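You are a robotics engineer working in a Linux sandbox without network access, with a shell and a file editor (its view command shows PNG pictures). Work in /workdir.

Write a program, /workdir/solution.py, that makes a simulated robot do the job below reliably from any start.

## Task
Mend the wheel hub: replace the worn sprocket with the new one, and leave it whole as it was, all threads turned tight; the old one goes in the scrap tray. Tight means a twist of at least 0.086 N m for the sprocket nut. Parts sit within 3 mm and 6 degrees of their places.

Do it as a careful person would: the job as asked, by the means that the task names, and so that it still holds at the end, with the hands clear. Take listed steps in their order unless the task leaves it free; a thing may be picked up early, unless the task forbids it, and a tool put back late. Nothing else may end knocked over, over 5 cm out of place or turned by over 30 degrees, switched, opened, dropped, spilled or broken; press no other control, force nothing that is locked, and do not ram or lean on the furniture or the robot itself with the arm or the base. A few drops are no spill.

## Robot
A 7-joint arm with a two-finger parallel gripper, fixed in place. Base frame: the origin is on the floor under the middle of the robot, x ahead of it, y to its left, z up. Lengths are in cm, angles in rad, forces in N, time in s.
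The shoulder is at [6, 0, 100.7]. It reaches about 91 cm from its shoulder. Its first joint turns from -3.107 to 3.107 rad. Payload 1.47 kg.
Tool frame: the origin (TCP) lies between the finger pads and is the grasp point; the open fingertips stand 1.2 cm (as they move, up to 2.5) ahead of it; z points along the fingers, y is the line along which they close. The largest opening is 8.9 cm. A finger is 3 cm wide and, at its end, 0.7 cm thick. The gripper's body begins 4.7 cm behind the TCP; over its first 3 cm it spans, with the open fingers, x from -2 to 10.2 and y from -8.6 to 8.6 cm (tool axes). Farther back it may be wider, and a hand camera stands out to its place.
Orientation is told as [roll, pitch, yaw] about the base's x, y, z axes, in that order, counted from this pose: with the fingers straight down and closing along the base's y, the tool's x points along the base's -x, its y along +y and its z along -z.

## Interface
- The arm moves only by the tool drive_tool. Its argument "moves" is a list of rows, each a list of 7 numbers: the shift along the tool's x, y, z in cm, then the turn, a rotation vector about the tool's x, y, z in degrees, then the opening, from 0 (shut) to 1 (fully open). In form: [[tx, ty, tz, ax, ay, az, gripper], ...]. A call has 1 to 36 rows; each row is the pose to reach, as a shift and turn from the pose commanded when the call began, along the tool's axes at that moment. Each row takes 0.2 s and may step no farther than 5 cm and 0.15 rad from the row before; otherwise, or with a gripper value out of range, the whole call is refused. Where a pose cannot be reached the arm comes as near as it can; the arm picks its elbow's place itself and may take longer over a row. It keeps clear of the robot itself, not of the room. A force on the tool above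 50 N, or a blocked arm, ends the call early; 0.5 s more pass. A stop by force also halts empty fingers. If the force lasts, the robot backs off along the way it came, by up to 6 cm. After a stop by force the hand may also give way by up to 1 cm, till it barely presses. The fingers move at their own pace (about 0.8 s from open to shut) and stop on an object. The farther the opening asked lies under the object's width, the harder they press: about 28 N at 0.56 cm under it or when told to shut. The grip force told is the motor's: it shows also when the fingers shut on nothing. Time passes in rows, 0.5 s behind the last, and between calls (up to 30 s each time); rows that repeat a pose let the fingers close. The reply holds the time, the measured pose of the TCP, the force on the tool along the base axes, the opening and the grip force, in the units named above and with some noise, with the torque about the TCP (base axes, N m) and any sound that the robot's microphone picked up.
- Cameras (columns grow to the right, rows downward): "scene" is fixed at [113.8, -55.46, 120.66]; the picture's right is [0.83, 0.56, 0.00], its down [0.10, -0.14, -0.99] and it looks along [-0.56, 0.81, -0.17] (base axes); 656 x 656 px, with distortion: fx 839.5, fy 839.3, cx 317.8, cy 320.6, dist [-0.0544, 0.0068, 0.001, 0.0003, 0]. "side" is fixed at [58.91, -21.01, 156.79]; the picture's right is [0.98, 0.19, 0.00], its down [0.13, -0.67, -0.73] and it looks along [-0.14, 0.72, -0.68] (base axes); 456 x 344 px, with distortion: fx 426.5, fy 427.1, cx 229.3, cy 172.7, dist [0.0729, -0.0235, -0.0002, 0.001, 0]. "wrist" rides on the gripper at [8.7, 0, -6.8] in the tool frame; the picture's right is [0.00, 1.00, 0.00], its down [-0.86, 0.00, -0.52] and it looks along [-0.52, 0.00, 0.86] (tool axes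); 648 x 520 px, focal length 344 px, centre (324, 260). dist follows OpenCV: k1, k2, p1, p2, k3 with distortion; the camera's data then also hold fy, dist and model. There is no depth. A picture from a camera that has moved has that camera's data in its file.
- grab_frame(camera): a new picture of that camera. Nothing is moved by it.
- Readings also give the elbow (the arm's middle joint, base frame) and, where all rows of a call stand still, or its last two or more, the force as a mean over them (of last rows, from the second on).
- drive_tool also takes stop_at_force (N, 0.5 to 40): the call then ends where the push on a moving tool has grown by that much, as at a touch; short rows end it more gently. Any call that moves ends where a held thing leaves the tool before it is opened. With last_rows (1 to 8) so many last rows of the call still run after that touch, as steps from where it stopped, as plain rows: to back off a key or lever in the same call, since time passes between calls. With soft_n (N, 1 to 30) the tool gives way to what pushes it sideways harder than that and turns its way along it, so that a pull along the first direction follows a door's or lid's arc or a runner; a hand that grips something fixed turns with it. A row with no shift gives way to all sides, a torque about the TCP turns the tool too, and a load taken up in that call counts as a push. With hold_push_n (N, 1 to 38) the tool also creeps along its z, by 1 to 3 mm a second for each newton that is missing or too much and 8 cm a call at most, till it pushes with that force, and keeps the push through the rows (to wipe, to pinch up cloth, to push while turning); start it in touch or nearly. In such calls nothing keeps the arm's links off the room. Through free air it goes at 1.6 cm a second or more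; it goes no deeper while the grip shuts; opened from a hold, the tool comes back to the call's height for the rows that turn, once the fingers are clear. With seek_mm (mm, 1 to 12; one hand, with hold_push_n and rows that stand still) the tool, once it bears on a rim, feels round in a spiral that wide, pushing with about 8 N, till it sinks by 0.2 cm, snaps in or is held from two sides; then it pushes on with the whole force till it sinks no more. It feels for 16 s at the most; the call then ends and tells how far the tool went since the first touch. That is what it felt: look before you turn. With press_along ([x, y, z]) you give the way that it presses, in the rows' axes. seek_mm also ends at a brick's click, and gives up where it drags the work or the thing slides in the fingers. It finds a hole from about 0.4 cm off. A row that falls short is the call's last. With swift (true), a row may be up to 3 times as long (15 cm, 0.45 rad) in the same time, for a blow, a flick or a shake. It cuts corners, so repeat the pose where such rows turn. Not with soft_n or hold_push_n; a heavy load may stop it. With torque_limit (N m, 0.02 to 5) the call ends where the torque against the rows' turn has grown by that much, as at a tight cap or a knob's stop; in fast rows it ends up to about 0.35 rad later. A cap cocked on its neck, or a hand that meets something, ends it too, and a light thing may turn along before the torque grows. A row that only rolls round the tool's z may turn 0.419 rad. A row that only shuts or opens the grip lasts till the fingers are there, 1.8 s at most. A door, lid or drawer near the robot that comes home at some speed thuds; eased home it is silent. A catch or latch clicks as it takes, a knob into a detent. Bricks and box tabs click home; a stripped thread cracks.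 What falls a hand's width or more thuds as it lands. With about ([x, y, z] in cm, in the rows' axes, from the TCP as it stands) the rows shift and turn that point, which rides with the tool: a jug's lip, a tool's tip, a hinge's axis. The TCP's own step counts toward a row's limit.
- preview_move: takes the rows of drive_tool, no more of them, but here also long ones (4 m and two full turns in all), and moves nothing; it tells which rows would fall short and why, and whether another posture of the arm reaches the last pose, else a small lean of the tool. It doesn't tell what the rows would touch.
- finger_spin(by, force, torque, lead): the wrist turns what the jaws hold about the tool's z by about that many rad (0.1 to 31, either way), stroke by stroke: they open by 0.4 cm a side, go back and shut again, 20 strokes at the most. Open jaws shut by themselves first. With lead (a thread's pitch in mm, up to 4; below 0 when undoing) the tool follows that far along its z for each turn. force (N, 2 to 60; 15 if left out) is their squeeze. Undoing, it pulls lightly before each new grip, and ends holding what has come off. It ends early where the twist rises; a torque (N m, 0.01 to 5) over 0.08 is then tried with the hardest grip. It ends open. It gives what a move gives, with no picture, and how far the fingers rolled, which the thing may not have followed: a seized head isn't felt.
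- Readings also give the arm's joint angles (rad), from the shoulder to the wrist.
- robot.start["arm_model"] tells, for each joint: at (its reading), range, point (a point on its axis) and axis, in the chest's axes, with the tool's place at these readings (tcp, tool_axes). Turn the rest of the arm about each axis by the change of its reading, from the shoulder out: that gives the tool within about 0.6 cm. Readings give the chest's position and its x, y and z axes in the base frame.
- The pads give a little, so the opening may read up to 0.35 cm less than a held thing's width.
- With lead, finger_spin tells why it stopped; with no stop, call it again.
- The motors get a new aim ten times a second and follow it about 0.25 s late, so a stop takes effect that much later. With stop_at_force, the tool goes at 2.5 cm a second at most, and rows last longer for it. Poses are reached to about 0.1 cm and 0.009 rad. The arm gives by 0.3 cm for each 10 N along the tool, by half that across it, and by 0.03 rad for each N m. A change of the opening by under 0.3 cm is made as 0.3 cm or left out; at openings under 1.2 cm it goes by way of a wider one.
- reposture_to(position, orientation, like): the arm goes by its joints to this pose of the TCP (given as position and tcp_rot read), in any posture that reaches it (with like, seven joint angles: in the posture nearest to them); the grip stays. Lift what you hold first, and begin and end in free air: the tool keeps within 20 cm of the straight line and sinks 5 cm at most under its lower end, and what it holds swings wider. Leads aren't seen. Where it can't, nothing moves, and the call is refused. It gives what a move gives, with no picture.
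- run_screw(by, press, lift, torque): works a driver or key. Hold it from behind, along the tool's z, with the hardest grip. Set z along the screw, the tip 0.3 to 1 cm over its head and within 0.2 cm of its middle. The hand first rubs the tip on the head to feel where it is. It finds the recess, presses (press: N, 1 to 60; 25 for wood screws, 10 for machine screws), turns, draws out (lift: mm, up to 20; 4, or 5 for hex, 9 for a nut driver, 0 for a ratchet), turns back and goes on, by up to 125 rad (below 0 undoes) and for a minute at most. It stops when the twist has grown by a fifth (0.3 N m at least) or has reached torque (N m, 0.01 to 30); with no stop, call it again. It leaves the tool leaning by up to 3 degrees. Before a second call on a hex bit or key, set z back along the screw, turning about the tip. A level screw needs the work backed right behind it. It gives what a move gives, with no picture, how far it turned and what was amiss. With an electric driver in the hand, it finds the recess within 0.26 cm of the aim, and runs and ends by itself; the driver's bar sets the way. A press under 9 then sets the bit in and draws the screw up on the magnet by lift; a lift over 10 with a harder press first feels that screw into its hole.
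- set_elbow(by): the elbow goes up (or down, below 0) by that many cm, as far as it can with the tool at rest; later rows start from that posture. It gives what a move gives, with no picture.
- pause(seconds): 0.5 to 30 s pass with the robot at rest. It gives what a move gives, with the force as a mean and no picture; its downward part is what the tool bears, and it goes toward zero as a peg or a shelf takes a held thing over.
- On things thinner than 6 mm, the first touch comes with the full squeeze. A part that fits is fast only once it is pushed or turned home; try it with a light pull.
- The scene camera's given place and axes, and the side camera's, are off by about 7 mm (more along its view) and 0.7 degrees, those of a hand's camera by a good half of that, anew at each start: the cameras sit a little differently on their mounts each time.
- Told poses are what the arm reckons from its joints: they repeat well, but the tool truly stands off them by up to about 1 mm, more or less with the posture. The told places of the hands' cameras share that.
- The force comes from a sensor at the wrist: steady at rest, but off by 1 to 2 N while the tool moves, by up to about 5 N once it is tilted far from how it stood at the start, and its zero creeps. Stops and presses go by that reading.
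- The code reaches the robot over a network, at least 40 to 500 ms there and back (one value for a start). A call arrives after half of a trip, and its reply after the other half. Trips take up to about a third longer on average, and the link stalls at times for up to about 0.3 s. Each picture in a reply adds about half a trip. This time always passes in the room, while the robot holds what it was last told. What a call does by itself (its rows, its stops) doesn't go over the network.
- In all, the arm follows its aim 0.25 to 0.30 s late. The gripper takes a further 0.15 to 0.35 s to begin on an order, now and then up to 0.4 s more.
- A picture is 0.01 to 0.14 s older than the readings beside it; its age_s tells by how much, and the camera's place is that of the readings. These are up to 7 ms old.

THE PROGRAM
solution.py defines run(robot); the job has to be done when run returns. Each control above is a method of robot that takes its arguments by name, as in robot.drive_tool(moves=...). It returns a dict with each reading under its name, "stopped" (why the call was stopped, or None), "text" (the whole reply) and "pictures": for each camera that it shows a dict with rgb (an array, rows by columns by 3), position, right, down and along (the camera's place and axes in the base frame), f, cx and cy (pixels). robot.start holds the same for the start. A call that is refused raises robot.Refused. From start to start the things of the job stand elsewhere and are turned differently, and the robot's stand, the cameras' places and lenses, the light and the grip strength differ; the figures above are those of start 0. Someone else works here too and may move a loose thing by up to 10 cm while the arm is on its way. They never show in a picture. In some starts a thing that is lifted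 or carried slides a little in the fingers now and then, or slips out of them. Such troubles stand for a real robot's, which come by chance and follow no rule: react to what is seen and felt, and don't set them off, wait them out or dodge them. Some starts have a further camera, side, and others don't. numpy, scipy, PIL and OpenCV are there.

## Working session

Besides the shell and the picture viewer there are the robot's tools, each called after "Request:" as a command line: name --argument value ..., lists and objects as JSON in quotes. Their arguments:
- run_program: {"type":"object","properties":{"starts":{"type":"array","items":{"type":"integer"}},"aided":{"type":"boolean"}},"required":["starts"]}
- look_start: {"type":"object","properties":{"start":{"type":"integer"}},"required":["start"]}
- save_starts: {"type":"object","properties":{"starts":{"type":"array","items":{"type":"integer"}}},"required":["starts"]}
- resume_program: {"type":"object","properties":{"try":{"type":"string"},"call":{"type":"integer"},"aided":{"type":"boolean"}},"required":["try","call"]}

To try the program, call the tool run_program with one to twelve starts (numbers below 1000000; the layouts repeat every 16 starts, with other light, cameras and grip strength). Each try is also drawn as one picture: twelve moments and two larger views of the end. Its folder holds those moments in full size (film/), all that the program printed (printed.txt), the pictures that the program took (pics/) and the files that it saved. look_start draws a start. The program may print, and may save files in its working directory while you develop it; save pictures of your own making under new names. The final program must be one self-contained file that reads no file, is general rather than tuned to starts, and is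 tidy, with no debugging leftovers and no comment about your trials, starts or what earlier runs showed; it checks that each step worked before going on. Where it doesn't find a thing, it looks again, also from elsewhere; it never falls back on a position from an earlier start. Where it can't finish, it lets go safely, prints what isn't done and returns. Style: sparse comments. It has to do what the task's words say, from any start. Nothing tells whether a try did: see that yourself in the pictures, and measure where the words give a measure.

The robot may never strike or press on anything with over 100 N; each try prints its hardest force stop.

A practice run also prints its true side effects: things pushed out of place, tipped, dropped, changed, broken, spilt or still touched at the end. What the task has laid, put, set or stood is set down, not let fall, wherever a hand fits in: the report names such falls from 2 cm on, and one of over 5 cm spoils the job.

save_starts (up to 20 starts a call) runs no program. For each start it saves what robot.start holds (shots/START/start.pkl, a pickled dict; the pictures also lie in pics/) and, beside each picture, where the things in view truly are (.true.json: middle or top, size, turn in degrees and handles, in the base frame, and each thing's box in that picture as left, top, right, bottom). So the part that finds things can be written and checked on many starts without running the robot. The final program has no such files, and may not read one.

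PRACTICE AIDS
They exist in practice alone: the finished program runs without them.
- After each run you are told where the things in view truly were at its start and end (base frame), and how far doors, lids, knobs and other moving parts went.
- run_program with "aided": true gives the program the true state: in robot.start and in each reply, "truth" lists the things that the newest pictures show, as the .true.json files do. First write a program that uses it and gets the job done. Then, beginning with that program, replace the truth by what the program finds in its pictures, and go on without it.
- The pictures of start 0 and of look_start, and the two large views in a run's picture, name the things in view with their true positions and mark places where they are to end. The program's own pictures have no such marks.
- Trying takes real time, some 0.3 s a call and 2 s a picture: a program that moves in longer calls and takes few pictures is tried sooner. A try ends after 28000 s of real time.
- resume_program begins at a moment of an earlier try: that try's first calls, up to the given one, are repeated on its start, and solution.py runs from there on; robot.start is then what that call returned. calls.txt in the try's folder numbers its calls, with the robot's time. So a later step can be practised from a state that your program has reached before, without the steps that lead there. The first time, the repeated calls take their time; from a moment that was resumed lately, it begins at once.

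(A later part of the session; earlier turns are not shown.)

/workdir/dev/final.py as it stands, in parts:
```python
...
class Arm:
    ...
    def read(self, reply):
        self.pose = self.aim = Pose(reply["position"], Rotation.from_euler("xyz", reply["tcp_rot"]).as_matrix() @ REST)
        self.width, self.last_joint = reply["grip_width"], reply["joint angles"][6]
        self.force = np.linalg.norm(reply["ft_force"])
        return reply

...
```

```bash
cd /workdir && sed -n '331,$p' dev/p5_job.py; cat dev/harness.py
```

```text
                if stands(nut) and any(apart(nut.p, self.stud(j)) < 0.4 for j in range(4)):
                    self.unscrew()
                    square = False
                else:
                    arm.jaws(AROUND_NUT)
                    arm.move(backed(tool, 9), 1.0)
                    continue
            if square:
                return in_hand
            arm.move(backed(tool, 9))
            self.park_nut(k, pitch, roll)
            misses = []
        raise Stuck("a nut can't be picked up")

    def park_nut(self, k, pitch=0.0, roll=0.0):
        """Sets the held nut down at its parking place."""
        arm, spot = self.arm, self.parking[k]
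        tips = spot + FINGER_WIDTH / 2 * abs(np.sin(pitch)) * UP
        tools = {angle: backed(downward(tips, azimuth(spot) + angle, pitch), FINGERTIP) for angle in np.arange(-1.5, 1.6, 0.25)}
        tool = tools[min(tools, key=lambda angle: self.awkwardness(tools[angle], k) + 0.6 * abs(angle - roll) * bool(roll))]
        self.travel(Pose(tool.p + 3 * UP, tool.R))
        if not arm.lower(tool.p[2] + 1.0, step=0.4) and not arm.lower(tool.p[2] - 0.5):
            raise Stuck("there is no bench under the nut")
        arm.jaws(AROUND_NUT)
        self.nuts[k] = spot + NUT_HEIGHT / 2 * UP
        arm.shift(3 * UP, 1.0)

    def persist(self, k, attempt):
        """Repeats the attempt on nut k till it succeeds, also where the nut slips out of the fingers."""
        for again in range(8):
            try:
                if attempt(k, again):
                    return
            except Slipped:
                self.arm.jaws(AROUND_NUT)
                self.nuts[k] = self.arm.pose.apply([0, 0, NUT_GRASP])
                self.arm.shift(3 * UP)
        raise Stuck("a nut doesn't get to its place")

    def gather_nut(self, k, again):
        if self.parked_nut(k):
            return True
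        self.take_nut(k)
        self.park_nut(k)
        return False

    def manage(self, k, attempt):
        """Like persist, but leaves a loose nut for later where it can't be found or reached. Tells whether it got done."""
        try:
            self.persist(k, attempt)
        except Stuck:
            if self.arm.held or apart(self.nuts[k], self.stud(k)) < 0.5:
                raise
            return False
        return True

    def gather_nuts(self):
        """Sees that the nuts stand at their parking places. Any that don't go to the end of the queue."""
        self.queue = sorted(CROSSWISE, key=lambda k: not self.manage(k, self.gather_nut))

    # Nuts on their studs

    def straddle(self, k, roll):
        """Sets the open jaws round the nut on stud k, with the wrist near that roll. Tells whether it looks seated."""
        arm, point = self.arm, self.stud(k) + NUT_HEIGHT / 2 * UP
        arm.opening = AROUND_NUT
        facing = azimuth(point) + roll
        score, nut = match_nut([self.look_at(point, 5.5, facing)], point, 0.6, STANDING)
        if score > 0.4:
            facing += wrap(nut.yaw - facing, np.pi / 3)
        arm.reach(downward(point + 3.5 * UP, facing), 0.06)
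        if arm.lower(point[2] + NUT_GRASP + 0.05, step=0.2):
            raise Stuck("the jaws don't go down round a nut")
        return score > 0.4 and apart(nut.p, point) < 0.25

    def unscrew(self):
        """Turns the nut between the jaws till it is off and held."""
        arm = self.arm
        while arm.pose.p[2] < self.top + STUD + NUT_GRASP + 1.1:
            turned, why = arm.spin(-31, 0.3)
            if "come off" in why:
                break
            if turned < 0.5:
                raise Stuck("a nut won't turn")
        if not arm.grasp(SHUT, 1.0, 1.9):
            raise Slipped("the nut isn't in the fingers")
        if arm.shift(1.2 * UP, 0.2, feel=8):
            raise Stuck("a nut won't come off its stud")

    def remove_nut(self, k, again):
        if again:
            return self.gather_nut(k, again)
        self.straddle(k, -1.2)
        self.unscrew()
        self.park_nut(k)
        return True

    def remove_nuts(self, studs=CROSSWISE):
        self.nuts.update({k: self.stud(k) + NUT_HEIGHT / 2 * UP for k in studs})
        for k in studs:
            self.manage(k, self.remove_nut)

    def start_nut(self, k, in_hand):
        """Sets the held nut on stud k, unless it has shifted in the fingers."""
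        arm, tip = self.arm, self.stud(k) + (STUD + NUT_HEIGHT / 2) * UP
        R = downward(tip, azimuth(tip) + 1.2).R
        tool = Pose(tip - R @ in_hand, R)
        self.travel(backed(tool, 0.9))
        score, nut = match_nut([arm.look()], arm.pose.apply(in_hand), 0.8, STANDING)
        if score < 0.4 or np.linalg.norm(arm.pose.inverse().apply(nut.p) - in_hand) > 0.12:
            return False
        arm.reach(backed(tool, 0.4), 0.06)
        if not arm.lower(tool.p[2] - 0.6):
            return False
        if arm.pose.p[2] > tool.p[2] - 0.02 or apart(arm.pose.p, tool.p) > 0.12:
            arm.seek(8)
        return True

    def run_down(self):
        """Turns the started nut on. Tells whether it got snug at the thread's end."""
        arm, start, total = self.arm, self.arm.pose.p[2], 0.0
        while total < 2 * np.pi * (STUD + 0.1) / PITCH:
            turned, why = arm.spin(31, SNUG)
            total += max(turned, 5)
            if "torque" in why:
                return start - arm.pose.p[2] > STUD / 2
        return False

    def fit_nut(self, k, again):
        if not self.start_nut(k, self.take_nut(k)):
            self.park_nut(k)
            return False
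        self.nuts[k] = self.stud(k) + NUT_HEIGHT / 2 * UP
        snug = self.run_down()
        self.arm.jaws(AROUND_NUT)
        self.arm.shift(2.5 * UP, 0.5)
        return snug

    def fit_nuts(self, tries=3):
        """Where a nut is out of reach at the hub, the sprocket comes off again to free it."""
        fitted, missing = [], []
        for k in self.queue:
            if self.manage(k, self.fit_nut):
                fitted.append(k)
            elif tries > 1 and apart(self.nuts[k], self.hub.p) < 12:
                self.remove_nuts(fitted)
                self.deliver("new", self.lay_on_rest, lambda: not self.new_on_hub())
                self.gather_nuts()
                self.mount_new()
                return self.fit_nuts(tries - 1)
            else:
                missing.append(k)
        for k in missing:
            self.persist(k, self.fit_nut)

    def tighten_nuts(self):
        good = []
        for k in CROSSWISE:
            good.append(self.straddle(k, 1.0))
            good.append(any("torque" in self.arm.spin(4, TIGHT)[1] for _ in range(3)))
            self.arm.jaws(AROUND_NUT)
            self.arm.shift(2.5 * UP, 0.5)
        if not all(good):
            raise Stuck("a nut isn't tight on its seat")

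    # Sprockets

    def best_hold(self, pose, misses):
        """The quarter turn of the sprocket's pose whose windows suit the fingers best."""
        posts = self.hub_posts(range(4))

        def cost(turned):
            tool = turned * downward(3.2 * UP, 0)
            lean = (tool.inverse() * eased(tool, pitch_only=True)).tilt
            missed = sum(apart(miss.p, turned.p) < 1 and abs(miss.R[:, 1] @ turned.R[:, 1]) > 0.9 for miss in misses)
            return 2 * intrusion(turned.apply(FINGERS_IN_WINDOWS), posts) + strain(tool) + 4 * lean + 1.5 * missed

        return min((pose * level([0, 0, 0], k * np.pi / 2) for k in range(4)), key=cost)

    def grip_sprocket(self, name, misses):
        """Grips the sprocket through two opposite windows, as deep as the fingers go."""
        arm = self.arm
        arm.opening = OPEN
        pose = self.best_hold(levelled(self.find_sprocket(name)), misses)
        hover = pose.inverse() * eased(pose * downward(3.2 * UP, 0), pitch_only=True)
        self.travel(pose * hover)
        seen, share = self.refine(arm.look(), pose, 0.4)
        if share < 0.4 or apart(seen.p, pose.p) > 0.5:
            return False
        pose = levelled(seen)
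        arm.reach(pose * Pose(2.0 * UP, hover.R), 0.07)
        height = 0.25 + FINGER_WIDTH / 2 * np.sin(hover.tilt)
        if arm.move(pose * Pose(height * UP, hover.R), 0.15, feel=3):
            arm.move(backed(arm.aim, 0.12))
        self.in_hand = arm.pose.inverse() * pose
        if (pose.inverse() * arm.pose).p[2] < height + 0.8 and arm.grasp(ON_SPROCKET, WEB - 0.35, WEB + 0.3):
            return True
        misses.append(pose)
        return False

    def turn_on_rest(self, pose):
        """Turns the held sprocket by an eighth, which brings its windows clear of the rest's rails."""
        arm = self.arm
        swing = -np.sign(wrist_roll(arm.pose)) * np.pi / 4
        arm.shift(1.0 * UP, 0.2)
        arm.move(level(pose.p + 1.0 * UP, pose.yaw + swing) * self.in_hand.inverse())
        arm.lower(arm.pose.p[2] - 2.0, 4)

    def pick_sprocket(self, name):
        arm, turned, misses = self.arm, False, []
        for _ in range(8):
            if self.grip_sprocket(name, misses):
                pose = arm.pose * self.in_hand
                on_rest = abs(pose.p[2] - self.bench - RACK_HEIGHT - THICK) < 0.6 and pose.tilt < 0.06
                if on_rest and self.in_hand.p[2] > 0.7 and not turned:
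                    turned = True
                    self.turn_on_rest(pose)
                elif not arm.shift(2.2 * UP, 0.2, feel=15):
                    return
            arm.jaws(OPEN)
            arm.move(backed(arm.aim, 4), 1.0)
        raise Stuck(f"the {name} sprocket can't be picked up")

    def held_sprocket(self):
        """The held sprocket's pose in the tool frame."""
        arm = self.arm
        view = arm.look()
        guess = arm.pose * self.in_hand
        pose, share = max((fit_sprocket(view, guess.nudged(np.array([x, 0, 0, 0, 0, 0])), True) for x in (0, -0.7, 0.7)),
                          key=lambda fit: fit[1])
        if share > 0.3:
            self.in_hand = arm.pose.inverse() * pose
        return self.in_hand

    def carry(self, pose):
        """Brings the held sprocket to the pose, by a quarter turn of it that suits the wrist."""
        in_hand = self.held_sprocket()
        pose = nearest_turn(pose, azimuth(pose.p))
        self.arm.travel(pose * in_hand.inverse(), self.top + 3.8 + TIP * np.sin((self.arm.pose * in_hand).tilt))
        return pose

    def lay_in_tray(self):
        """Where the tray's rim is in the way, the sprocket goes back on the hub, which frees the camera to find the tray."""
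        arm = self.arm
        self.carry(level(self.tray.p + 3 * UP, self.tray.yaw))
        floor = self.bench + TRAY_FLOOR + THICK + self.held_sprocket().p[2]
        if arm.lower(floor + 1.2, 3, 0.3):
            return self.seat_on_hub()
        arm.lower(floor - 0.5, 4)
        return True

    def lay_on_rest(self):
        self.carry(level(self.rest.p + 3 * UP, self.rest.yaw + np.pi / 4))
        return self.arm.lower(self.bench, 4)

    def seat_on_hub(self):
        arm = self.arm
        seat = self.carry(level(self.hub.p + (STUD + THICK + 1.0) * UP, self.hub.yaw))
        seat = level(self.hub.p, seat.yaw)
        for _ in range(4):
            in_hand = self.held_sprocket()
            home = seat * in_hand.inverse()
            arm.reach(Pose(home.p + (STUD + THICK + 0.4) * UP, home.R), 0.04)
            arm.lower(home.p[2] - 0.3, 4)
            if arm.pose.p[2] > home.p[2] + 0.15:
                arm.seek(10)
            if arm.pose.p[2] < home.p[2] + 0.2:
                return True
            arm.lower(home.p[2] + STUD + THICK + 0.8, 15, 0.2)
        return False

    def deliver(self, name, place, arrived):
        """Takes the sprocket to its place. One that has slipped is taken up and set down anew, wherever it lies."""
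        for _ in range(6):
            try:
                self.pick_sprocket(name)
                if not place():
                    raise Stuck(f"the {name} sprocket doesn't go into its place")
                placed = True
            except Slipped:
                placed = False
            self.sprockets[name] = level(at_height(self.arm.pose.p, min(self.arm.pose.p[2], self.top)), 0)
            self.arm.jaws(OPEN)
            self.arm.move(backed(self.arm.aim, 4), 1.0)
            if placed and arrived():
                return
        raise Stuck(f"the {name} sprocket doesn't stay in its place")

    def worn_in_tray(self):
        pose = self.find_sprocket("worn")
        self.find_tray()
        return np.abs(self.tray.inverse().apply(pose.p)[:2]).max() < 3 and pose.p[2] < self.bench + 1.6 and pose.tilt < 0.1

    def new_on_hub(self):
        pose = self.find_sprocket("new")
        return np.linalg.norm(pose.p - self.hub.p) < 0.3 and pose.tilt < 0.05 and abs(wrap(pose.yaw - self.hub.yaw, np.pi / 2)) < 0.06

    def scrap_worn(self):
        self.arm.opening = OPEN
        self.find_tray()
        self.deliver("worn", self.lay_in_tray, self.worn_in_tray)

    def mount_new(self):
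        self.deliver("new", self.seat_on_hub, self.new_on_hub)

    def inspect(self):
        self.arm.opening = OPEN
        if not self.worn_in_tray():
            self.scrap_worn()
        if not self.new_on_hub():
            raise Stuck("the new sprocket has left its place")

    def withdraw(self):
        """Sets down what is held and takes the hand out of the way."""
        arm = self.arm
        if self.hub is None:
            return
        if arm.held:
            arm.held = False
            arm.lower(self.bench + 1, 4, 0.3)
            arm.jaws(AROUND_NUT if arm.width < 3 else OPEN)
        arm.rise(self.top + 15)


def run(robot):
    job = Job(robot)
    try:
        while job.steps:
            job.steps[0][1]()
            job.steps.pop(0)
        print("The new sprocket is on, its nuts are tight, and the worn one lies in the scrap tray.")
    except (Stuck, Slipped, robot.Refused) as why:
        print(f"Stopped: {why}. Not done: {'; '.join(name for name, _ in job.steps)}.")
    try:
        job.withdraw()
    except robot.Refused as why:
        print(f"The hand can't be withdrawn: {why}")


# ---- development harness ----
import sys as _sys, pickle as _pickle, traceback as _tb, time as _time
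_LOG = open('log.txt', 'w')
def log(*x): print(*x, file=_LOG, flush=True)
np.set_printoptions(precision=3, suppress=True, linewidth=200)
def _where():
    f = _sys._getframe(2); names = []
    while f:
        if 'self' in f.f_locals and type(f.f_locals['self']).__name__ in ('Job', 'Arm') and f.f_code.co_name not in ('drive', '<genexpr>', 'persist', 'picture'):
            names.append(f.f_code.co_name)
        f = f.f_back
    return '/'.join(reversed(names[:4]))
class _Proxy:
    def __init__(s, robot):
        s._r = robot; s.start = robot.start; s.Refused = robot.Refused; s.n = 0; s.pics = []; s.last = robot.start; s.seen = {}; s.job = None
    def __getattr__(s, name):
        fn = getattr(s._r, name)
        def call(**kw):
            rep = fn(**kw); s.n += 1
            if name == 'grab_frame':
                for cam, pic in rep['pictures'].items():
                    s.pics.append(dict(n=s.n, where=_where(), cam=cam, pic={**pic, 'rgb': cv2.imencode('.png', pic['rgb'])[1]}, truth=rep.get('truth'),
                                       last={k: v for k, v in s.last.items() if k in ('position', 'tcp_rot', 'grip_width', 'clock')}))
                log(f"{s.n:4d} PIC#{len(s.pics)-1} {_where()}")
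                tr = [t for t in rep.get('truth') or [] if 'centre' in t and ('sprocket' in t['name'] or 'tray' in t['name'])]
                new = [t for t in tr if (t['name'], tuple(t['centre']), t['tilt']) not in s.seen]
                for t in new: s.seen[(t['name'], tuple(t['centre']), t['tilt'])] = 1
                if new: log('        TRUTH', '; '.join(f"{t['name']} {t['centre']} y{t['yaw']} t{t['tilt']}" for t in new))
                return rep
            s.last = rep
            opts = {k: v for k, v in kw.items() if k not in ('moves', 'position', 'orientation', 'like')}
            extra = {k: v for k, v in rep.items() if k in ('fingers rolled', 'the tool went since the first touch', 'sound', 'sounds', 'heard')}
            odd = [k for k in rep if k not in ('clock','position','tcp_rot','ft_force','mean force','wrist_torque','grip_width','grasp_force','joint angles','elbow','chest position','chest axes','text','truth','pictures','stopped','fingers rolled','strokes','the tool went since the first touch') and not k.startswith(('joints allow','stopped in row'))]
            st = (rep['stopped'] or '').replace('the force on the tool changed by as much as was asked', 'TOUCH').split('; the commanded pose')[0]
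            log(f"{s.n:4d} {_where()} t={rep['clock']} p={rep['position']} r={rep['tcp_rot']} F={rep.get('mean force', rep['ft_force'])} Tz={rep['wrist_torque'][2]} w={rep['grip_width']} j7={rep['joint angles'][6]}",
                opts or '', extra or '', {k: rep[k] for k in odd} or '', st and 'STOP ' + st[:200])
            return rep
        return call
def _fmt(x):
    if isinstance(x, Pose): return f"Pose({x.p}, yaw {np.degrees(x.yaw):.1f}, tilt {np.degrees(np.arccos(np.clip(x.R[2, 2], -1, 1))):.1f})"
    if isinstance(x, (tuple, list)): return '(' + ', '.join(map(_fmt, x[:5])) + ')'
    if isinstance(x, (float, np.floating)): return f"{x:.2f}"
    return 'view' if isinstance(x, View) else str(x)
def _spy(name):
    fn = globals()[name]
    def f(*a, **k):
        r = fn(*a, **k); log('        ', name, _fmt(r)); return r
    globals()[name] = f
for _n in ('fit_sprocket', 'match_tray', 'match_nut', 'new_specks', 'calibrate', 'locate_sprocket'): _spy(_n)
def _spym(name):
    fn = getattr(Job, name)
    def f(self, *a, **k):
        try: r = fn(self, *a, **k)
        except Exception as e: log('     !!', name, a[:1], repr(e)); raise
        log('     ==', name, _fmt([x for x in a if not callable(x)]), '->', _fmt(r)); return r
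    setattr(Job, name, f)
for _n in [n for n in ('take_nut', 'grip_nut', 'parked_nut', 'park_nut', 'examine', 'find_nut', 'start_nut', 'run_down', 'set_nut_down', 'held_sprocket', 'seat_on_hub', 'lay_in_tray', 'worn_in_tray', 'new_on_hub', 'find_sprocket', 'pick_sprocket', 'straddle', 'unscrew', 'best_hold', 'grip_sprocket') if hasattr(Job, n)]: _spym(_n)
_run = run; _init = Job.__init__; _jobs = []
def _keep(self, robot): _init(self, robot); _jobs.append(self)
Job.__init__ = _keep
def run(robot):
    p = _Proxy(robot); t0 = _time.time()
    try: _run(p)
    except Exception: print(_tb.format_exc()[-200:]); log(_tb.format_exc())
    j = _jobs[0]
    log('wall', _time.time() - t0, 'cpu', _time.process_time(), 'hub', _fmt(j.hub), 'parking', getattr(j, 'parking', None))
    _pickle.dump(dict(pics=p.pics, mount=j.arm.mount, cast=j.arm.cast, hub=j.hub and (j.hub.p, j.hub.R)), open('log.pkl', 'wb'))
```

Request:
run_program --starts '[300,301,302,303,304,305,306,307]'

```text
start 300: the program ran to its end; ended at 2124 s after 456 calls; force stops 0; side effects: none; picture: runs/022_start300/film.png
truly, at the start (base frame, cm): new sprocket middle [52.7, 54.1, 81.5], turned 0.0 degrees; sprocket nut middle [62.4, 29.4, 90.3], turned -45.0 degrees; sprocket nut middle [58.3, 33.5, 90.3], turned -45.0 degrees; sprocket nut middle [54.2, 29.4, 90.3], turned -45.0 degrees; sprocket nut middle [58.3, 25.3, 90.3], turned -45.0 degrees; worn sprocket middle [58.3, 29.4, 89.5], turned -45.0 degrees; scrap tray top [38.5, 40.0, 80.4], turned -45.0 degrees; scrap tray middle [38.5, 40.0, 81.5], turned -45.0 degrees; sprocket rest middle [52.7, 54.1, 80.6], turned -45.0 degrees
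truly, at the end (base frame, cm): new sprocket middle [58.4, 29.4, 89.5], turned -45.0 degrees; sprocket nut middle [62.4, 29.4, 90.3], turned -74.0 degrees; sprocket nut middle [58.3, 33.5, 90.3], turned 114.0 degrees; sprocket nut middle [54.2, 29.4, 90.3], turned -130.0 degrees; sprocket nut middle [58.3, 25.3, 90.3], turned -132.0 degrees; worn sprocket middle [38.6, 40.1, 80.7], turned -45.0 degrees; scrap tray top [38.5, 40.0, 80.4], turned -45.0 degrees; scrap tray middle [38.5, 40.0, 81.5], turned -45.0 degrees; sprocket rest middle [52.6, 54.0, 80.6], turned -45.0 degrees; wheel hub leaflet middle [80.9, 61.3, 93.3], turned -46.0 degrees
The new sprocket is on, its nuts are tight, and the worn one lies in the scrap tray.

start 301: the program ran to its end; ended at 1914 s after 329 calls; force stops 0; side effects: none; picture: runs/022_start301/film.png
truly, at the start (base frame, cm): new sprocket middle [56.2, 50.6, 81.5], turned 0.0 degrees; sprocket nut middle [66.0, 25.8, 90.3], turned -45.0 degrees; sprocket nut middle [61.9, 29.9, 90.3], turned -45.0 degrees; sprocket nut middle [57.8, 25.8, 90.3], turned -45.0 degrees; sprocket nut middle [61.9, 21.7, 90.3], turned -45.0 degrees; worn sprocket middle [61.9, 25.8, 89.5], turned -45.0 degrees; scrap tray top [42.1, 36.4, 80.4], turned -45.0 degrees
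truly, at the end (base frame, cm): new sprocket middle [61.9, 25.9, 89.5], turned -45.0 degrees; sprocket nut middle [66.0, 25.8, 90.3], turned -135.0 degrees; sprocket nut middle [61.9, 29.9, 90.3], turned -130.0 degrees; sprocket nut middle [57.8, 25.8, 90.3], turned -132.0 degrees; sprocket nut middle [61.9, 21.7, 90.3], turned -78.0 degrees; worn sprocket middle [42.2, 36.4, 80.7], turned -45.0 degrees; scrap tray top [42.1, 36.4, 80.4], turned -45.0 degrees; scrap tray middle [42.1, 36.4, 81.5], turned -45.0 degrees; sprocket rest middle [56.1, 50.5, 80.6], turned -45.0 degrees; wheel hub leaflet middle [79.8, 59.9, 93.3], turned -49.0 degrees
The new sprocket is on, its nuts are tight, and the worn one lies in the scrap tray.

start 302: the program ran to its end; ended at 1753 s after 323 calls; force stops 0; side effects: none; picture: runs/022_start302/film.png
truly, at the start (base frame, cm): new sprocket middle [60.5, 6.0, 81.5], turned -45.0 degrees; sprocket nut middle [49.9, -18.4, 90.3], turned -90.0 degrees; sprocket nut middle [49.9, -12.6, 90.3], turned -90.0 degrees; sprocket nut middle [44.1, -12.6, 90.3], turned -90.0 degrees; sprocket nut middle [44.1, -18.4, 90.3], turned -90.0 degrees; worn sprocket middle [47.0, -15.5, 89.5], turned -90.0 degrees; scrap tray top [40.5, 6.0, 80.4], turned -90.0 degrees; scrap tray middle [40.5, 6.0, 81.5], turned -90.0 degrees; sprocket rest middle [60.5, 6.0, 80.6], turned -90.0 degrees
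truly, at the end (base frame, cm): new sprocket middle [47.0, -15.5, 89.5], turned -90.0 degrees; sprocket nut middle [49.9, -18.4, 90.3], turned 180.0 degrees; sprocket nut middle [49.9, -12.6, 90.3], turned -174.0 degrees; sprocket nut middle [44.1, -12.6, 90.3], turned -176.0 degrees; sprocket nut middle [44.1, -18.4, 90.3], turned -123.0 degrees; worn sprocket middle [40.5, 6.0, 80.7], turned -87.0 degrees; scrap tray top [40.5, 6.0, 80.4], turned -90.0 degrees; scrap tray middle [40.5, 6.0, 81.5], turned -90.0 degrees; sprocket rest middle [60.4, 6.0, 80.6], turned -90.0 degrees; wheel hub leaflet middle [83.3, -8.7, 93.3], turned -95.0 degrees
The new sprocket is on, its nuts are tight, and the worn one lies in the scrap tray.

start 303: the program ran to its end; ended at 1887 s after 338 calls; force stops 0; side effects: none; picture: runs/022_start303/film.png
truly, at the start (base frame, cm): new sprocket middle [4.0, 60.5, 81.5], turned 45.0 degrees; sprocket nut middle [28.4, 49.9, 90.3], turned 0.0 degrees; sprocket nut middle [22.6, 49.9, 90.3], turned 0.0 degrees; sprocket nut middle [22.6, 44.1, 90.3], turned 0.0 degrees; sprocket nut middle [28.4, 44.1, 90.3], turned 0.0 degrees; worn sprocket middle [25.5, 47.0, 89.5], turned 0.0 degrees; scrap tray top [4.0, 40.5, 80.4], turned 0.0 degrees; scrap tray middle [4.0, 40.5, 81.5], turned 0.0 degrees; sprocket rest middle [4.0, 60.5, 80.6], turned 0.0 degrees
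truly, at the end (base frame, cm): new sprocket middle [25.5, 47.0, 89.5], turned 0.0 degrees; sprocket nut middle [28.4, 49.9, 90.3], turned -34.0 degrees; sprocket nut middle [22.6, 49.9, 90.3], turned -28.0 degrees; sprocket nut middle [22.6, 44.1, 90.3], turned -30.0 degrees; sprocket nut middle [28.4, 44.1, 90.3], turned -38.0 degrees; worn sprocket middle [4.1, 40.6, 80.7], turned 0.0 degrees; scrap tray top [4.0, 40.5, 80.4], turned 0.0 degrees; scrap tray middle [4.0, 40.5, 81.5], turned 0.0 degrees; sprocket rest middle [4.2, 60.4, 80.6], turned 0.0 degrees; wheel hub leaflet middle [28.4, 82.5, 93.3], turned -4.0 degrees
The new sprocket is on, its nuts are tight, and the worn one lies in the scrap tray.

start 304: the program ran to its end; ended at 1792 s after 340 calls; force stops 0; side effects: none; picture: runs/022_start304/film.png
truly, at the start (base frame, cm): new sprocket middle [52.7, 54.1, 81.5], turned 0.0 degrees; sprocket nut middle [62.4, 29.4, 90.3], turned -45.0 degrees; sprocket nut middle [58.3, 33.5, 90.3], turned -45.0 degrees; sprocket nut middle [54.2, 29.4, 90.3], turned -45.0 degrees; sprocket nut middle [58.3, 25.3, 90.3], turned -45.0 degrees; worn sprocket middle [58.3, 29.4, 89.5], turned -45.0 degrees; scrap tray top [38.5, 40.0, 80.4], turned -45.0 degrees
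truly, at the end (base frame, cm): new sprocket middle [58.4, 29.4, 89.5], turned -45.0 degrees; sprocket nut middle [62.4, 29.4, 90.3], turned -131.0 degrees; sprocket nut middle [58.3, 33.5, 90.3], turned -126.0 degrees; sprocket nut middle [54.2, 29.4, 90.3], turned -129.0 degrees; sprocket nut middle [58.3, 25.3, 90.3], turned -131.0 degrees; worn sprocket middle [38.8, 39.9, 80.7], turned -45.0 degrees; scrap tray top [38.5, 40.0, 80.4], turned -45.0 degrees; scrap tray middle [38.5, 40.0, 81.5], turned -45.0 degrees; sprocket rest middle [52.6, 54.0, 80.6], turned -45.0 degrees; wheel hub leaflet middle [76.4, 62.8, 93.3], turned -43.0 degrees
The new sprocket is on, its nuts are tight, and the worn one lies in the scrap tray.

start 305: the program ran to its end; ended at 1819 s after 324 calls; force stops 0; side effects: none; picture: runs/022_start305/film.png
truly, at the start (base frame, cm): new sprocket middle [60.5, 1.2, 81.5], turned -43.0 degrees; sprocket nut middle [49.9, -23.4, 90.3], turned -90.0 degrees; sprocket nut middle [49.9, -17.6, 90.3], turned -90.0 degrees; sprocket nut middle [44.1, -17.6, 90.3], turned -90.0 degrees; sprocket nut middle [44.1, -23.4, 90.3], turned -90.0 degrees; worn sprocket middle [47.0, -20.5, 89.5], turned -90.0 degrees; scrap tray top [40.5, 1.0, 80.4], turned -90.0 degrees; scrap tray middle [40.5, 1.0, 81.5], turned -90.0 degrees; sprocket rest middle [60.5, 1.2, 80.6], turned -88.0 degrees
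truly, at the end (base frame, cm): new sprocket middle [47.0, -20.5, 89.5], turned 0.0 degrees; sprocket nut middle [49.9, -23.4, 90.3], turned -130.0 degrees; sprocket nut middle [49.9, -17.6, 90.3], turned -121.0 degrees; sprocket nut middle [44.1, -17.6, 90.3], turned -127.0 degrees; sprocket nut middle [44.1, -23.4, 90.3], turned -133.0 degrees; worn sprocket middle [40.5, 0.9, 80.7], turned -90.0 degrees; scrap tray top [40.5, 1.0, 80.4], turned -90.0 degrees; scrap tray middle [40.5, 1.0, 81.5], turned -90.0 degrees; sprocket rest middle [60.3, 1.1, 80.6], turned -88.0 degrees; wheel hub leaflet middle [85.0, -11.2, 93.3], turned -90.0 degrees
The new sprocket is on, its nuts are tight, and the worn one lies in the scrap tray.

start 306: the program ran to its end; ended at 1971 s after 342 calls; force stops 0; side effects: none; picture: runs/022_start306/film.png
truly, at the start (base frame, cm): new sprocket middle [60.5, 11.0, 81.5], turned -45.0 degrees; sprocket nut middle [49.9, -13.4, 90.3], turned -90.0 degrees; sprocket nut middle [49.9, -7.6, 90.3], turned -90.0 degrees; sprocket nut middle [44.1, -7.6, 90.3], turned -90.0 degrees; sprocket nut middle [44.1, -13.4, 90.3], turned -90.0 degrees; worn sprocket middle [47.0, -10.5, 89.5], turned -90.0 degrees; scrap tray top [40.5, 11.0, 80.4], turned -90.0 degrees; scrap tray middle [40.5, 11.0, 81.5], turned -90.0 degrees
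truly, at the end (base frame, cm): new sprocket middle [47.0, -10.5, 89.5], turned -90.0 degrees; sprocket nut middle [49.9, -13.4, 90.3], turned -175.0 degrees; sprocket nut middle [49.9, -7.6, 90.3], turned -167.0 degrees; sprocket nut middle [44.1, -7.6, 90.3], turned -172.0 degrees; sprocket nut middle [44.1, -13.4, 90.3], turned -179.0 degrees; worn sprocket middle [40.5, 11.0, 80.7], turned -90.0 degrees; scrap tray top [40.5, 11.0, 80.4], turned -90.0 degrees; scrap tray middle [40.5, 11.0, 81.5], turned -90.0 degrees; sprocket rest middle [60.4, 11.0, 80.6], turned -90.0 degrees; wheel hub leaflet middle [83.4, -1.3, 93.3], turned -93.0 degrees
The new sprocket is on, its nuts are tight, and the worn one lies in the scrap tray.

start 307: the program ran to its end; ended at 1807 s after 326 calls; force stops 0; side effects: none; picture: runs/022_start307/film.png
truly, at the start (base frame, cm): new sprocket middle [56.2, 43.5, 81.5], turned 0.0 degrees; sprocket nut middle [66.0, 18.8, 90.3], turned -45.0 degrees; sprocket nut middle [61.9, 22.9, 90.3], turned -45.0 degrees; sprocket nut middle [57.8, 18.8, 90.3], turned -45.0 degrees; sprocket nut middle [61.9, 14.7, 90.3], turned -45.0 degrees; worn sprocket middle [61.9, 18.8, 89.5], turned -45.0 degrees; scrap tray top [42.1, 29.4, 80.4], turned -45.0 degrees; scrap tray middle [42.1, 29.4, 81.5], turned -45.0 degrees
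truly, at the end (base frame, cm): new sprocket middle [61.9, 18.8, 89.5], turned 45.0 degrees; sprocket nut middle [66.0, 18.8, 90.3], turned -80.0 degrees; sprocket nut middle [61.9, 22.9, 90.3], turned -79.0 degrees; sprocket nut middle [57.8, 18.8, 90.3], turned -80.0 degrees; sprocket nut middle [61.9, 14.7, 90.3], turned -85.0 degrees; worn sprocket middle [42.3, 29.6, 80.7], turned -45.0 degrees; scrap tray top [42.1, 29.4, 80.4], turned -45.0 degrees; scrap tray middle [42.1, 29.4, 81.5], turned -45.0 degrees; sprocket rest middle [56.2, 43.5, 80.6], turned -45.0 degrees; wheel hub leaflet middle [83.7, 48.9, 93.3], turned -38.0 degrees
The new sprocket is on, its nuts are tight, and the worn one lies in the scrap tray.
```

```bash
cd /workdir && for s in 300 301 302 303 304 305 306 307; do echo "--- $s"; grep -h "!!\|== \(find_nut\|start_nut.*False\|run_down.*False\|grip_nut.*None\|straddle.*False\)" runs/022_start$s/log.txt | cut -c1-170; done; cat runs/022_start300/printed.txt; python3 -m pyflakes dev/final.py 2>&1 | head; awk 'length>125' dev/final.py | wc -l
```

```text
--- 300
     !! park_nut (0,) Slipped('a part has slipped out of the fingers')
     == find_nut (0, ()) -> Pose([61.171 10.184 80.468], yaw 49.5, tilt 0.0)
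     == start_nut (0, [-0.021  0.062  2.327]) -> False
     == start_nut (2, [-0.056  0.063  2.297]) -> False
     !! start_nut (3,) Slipped('a part has slipped out of the fingers')
     == find_nut (3, ()) -> Pose([60.743 15.346 80.418], yaw 52.6, tilt 0.0)
--- 301
--- 302
--- 303
--- 304
--- 305
--- 306
--- 307
The new sprocket is on, its nuts are tight, and the worn one lies in the scrap tray.
python3.13: No module named pyflakes
16
```

View /workdir/runs/022_start300/film.png

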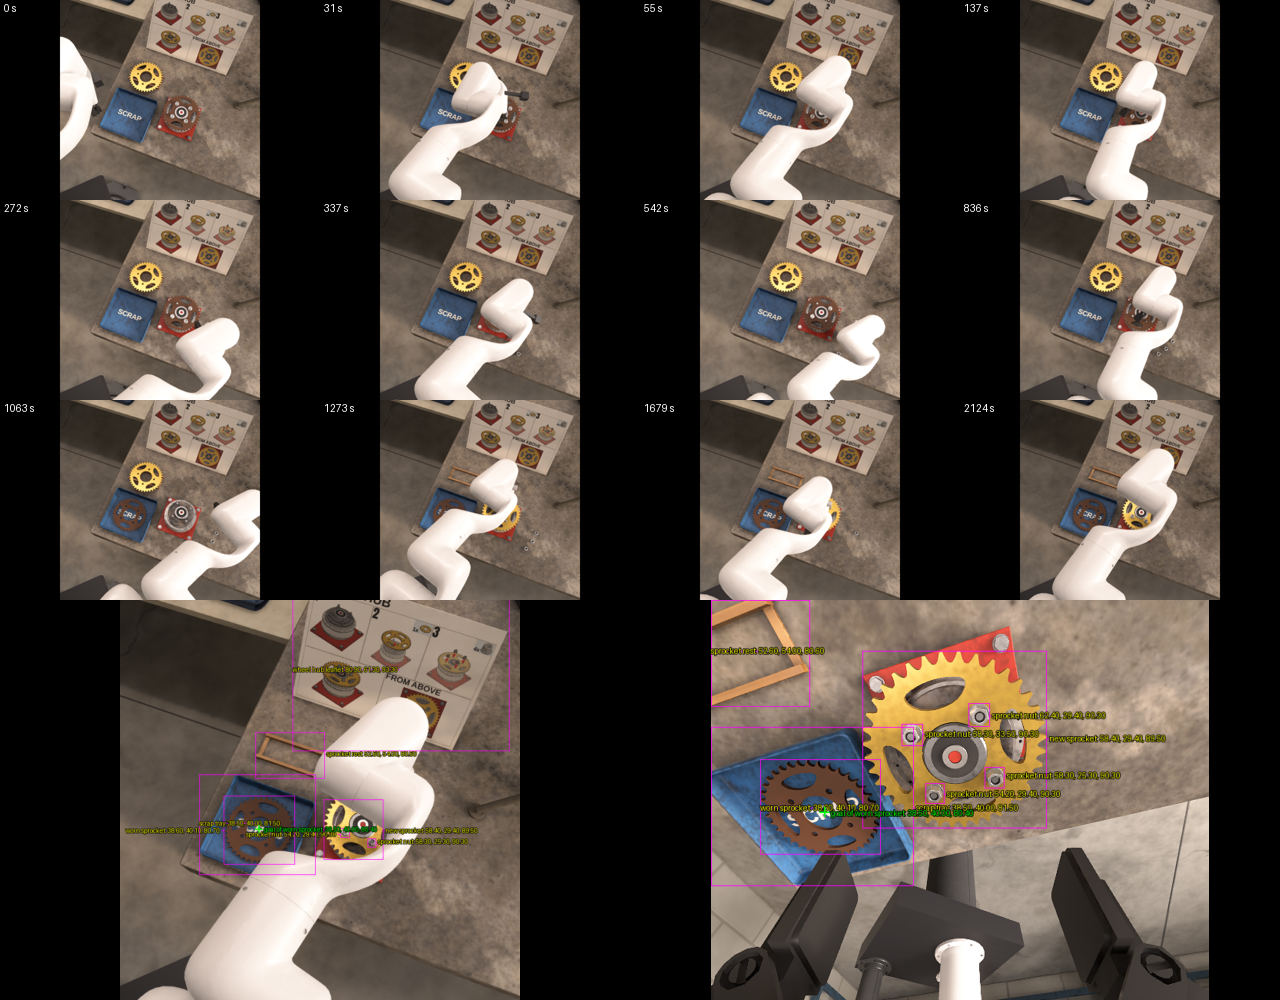

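```bash
cd /workdir && awk 'length>125 {print FILENAME":"FNR": "length": "$0}' dev/p[1-5]_*.py; python3 - <<'E'
import ast,re,collections
src=open('dev/final.py').read(); t=ast.parse(src)
cnt=collections.Counter(re.findall(r'[A-Za-z_]\w*',src))
names=set()
for n in ast.walk(t):
    if isinstance(n,(ast.FunctionDef,ast.ClassDef)): names.add(n.name)
    if isinstance(n,ast.Name) and isinstance(n.ctx,ast.Store): names.add(n.id)
    if isinstance(n,ast.Attribute) and isinstance(n.ctx,ast.Store): names.add(n.attr)
    if isinstance(n,ast.alias): names.add(n.asname or n.name)
    if isinstance(n,ast.arg): names.add(n.arg)
print([n for n in names if cnt[n]<2])
# unused locals/args per function
for f in ast.walk(t):
    if isinstance(f,ast.FunctionDef):
        st={n.id for n in ast.walk(f) if isinstance(n,ast.Name) and isinstance(n.ctx,ast.Store)}|{a.arg for a in f.args.args}
        ld={n.id for n in ast.walk(f) if isinstance(n,ast.Name) and isinstance(n.ctx,ast.Load)}
        u=st-ld-{'_','self'}
        if u: print(f.name,u)
E
grep -n "print(\|open(\|truth\|pickle\|import " dev/final.py
```

```text
dev/p1_vision.py:21: 127: HAND = np.array([*product((-1.5, -0.5, 0.5, 1.5), (-2.2, -1.5, 1.5, 2.2), (2.3, 0)), *product((-2, 2), (-6, 0, 6), (-4.7, -8)),
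dev/p1_vision.py:150: 126:     return cv2.remap(np.asarray(image, np.float32), uv[..., 0], uv[..., 1], cv2.INTER_LINEAR, borderMode=cv2.BORDER_REPLICATE)
dev/p1_vision.py:219: 139:             frames = [Pose(eye + ray * (z - eye[2]) / ray[2], turn(tilt * axis)) for axis in heading(np.arange(count) * 2 * np.pi / count)]
dev/p2_nuts.py:21: 126: RESTING = STANDING + [R @ REST for R in STANDING] + [turn(yaw * UP) @ turn([0, 1.8, 0]) for yaw in np.arange(24) * np.pi / 12]
dev/p2_nuts.py:48: 127:     """Best score and pose of a nut whose middle is up to half beside the point, and up to depth along the first view's ray."""
dev/p2_nuts.py:65: 131:     """Places in the frame's plane where the view has grey detail that an earlier view from the same spot lacks, plainest first."""
dev/p2_nuts.py:66: 140:     (now, seen), (then, seen_then) = (v.plan(np.log(cv2.GaussianBlur(v.rgb, (0, 0), 0.7) + 12), frame, half, scale) for v in (view, before))
dev/p4_arm.py:43: 127:         if np.linalg.norm(pose.p - WRIST_BACK * R[:, 2] - WRIST_ASIDE * aside / np.linalg.norm(aside) - SHOULDER) < ARM_LENGTH:
dev/p4_arm.py:80: 147:             path = [eased(Pose(start.p + t * (goal.p - start.p), turn(first + t * (last - first)) @ turn(t * swing * UP) @ turn(-first) @ start.R))
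dev/p5_job.py:90: 128:             guesses = [spot_sprocket(View(picture), "worn", SHOULDER + [14, 0, 0], heights, 80, 1.5, 4) for picture in pictures]
dev/p5_job.py:112: 135:             for roll, height, pitch in ((0, 20, 0), (0, 9, 0), (2.1, 9, 0), (0, 12, 0.45), (-2.1, 9, 0), (-2.1, 16, 0), (-1, 9, 0.35)):
dev/p5_job.py:194: 140:         for point, pitch in ((parking, 0), (parking, 0.5), (hub, 0), (hub - 18 * heading(azimuth(hub)), 0), (self.tray.p, 0.3), (hub, 0.5)):
dev/p5_job.py:271: 127:         """A pose for the hand at the nut, unlike those that have missed, with the pitch and roll at which to set the nut down.
dev/p5_job.py:289: 128:             cost += sum(ramp(np.linalg.norm(tool.apply(TIPS) - miss.apply(TIPS), axis=1).mean(), 1.2, 0) * 2 for miss in misses)
dev/p5_job.py:349: 128:         tools = {angle: backed(downward(tips, azimuth(spot) + angle, pitch), FINGERTIP) for angle in np.arange(-1.5, 1.6, 0.25)}
dev/p5_job.py:626: 134:         return np.linalg.norm(pose.p - self.hub.p) < 0.3 and pose.tilt < 0.05 and abs(wrap(pose.yaw - self.hub.yaw, np.pi / 2)) < 0.06
['__mul__']
gather_nut {'again'}
fit_nut {'again'}
2:from functools import cached_property
3:from itertools import combinations, product
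5:import cv2
6:import numpy as np
7:from scipy.optimize import least_squares
8:from scipy.spatial.transform import Rotation
1234:        print("The new sprocket is on, its nuts are tight, and the worn one lies in the scrap tray.")
1236:        print(f"Stopped: {why}. Not done: {'; '.join(name for name, _ in job.steps)}.")
1240:        print(f"The hand can't be withdrawn: {why}")
```

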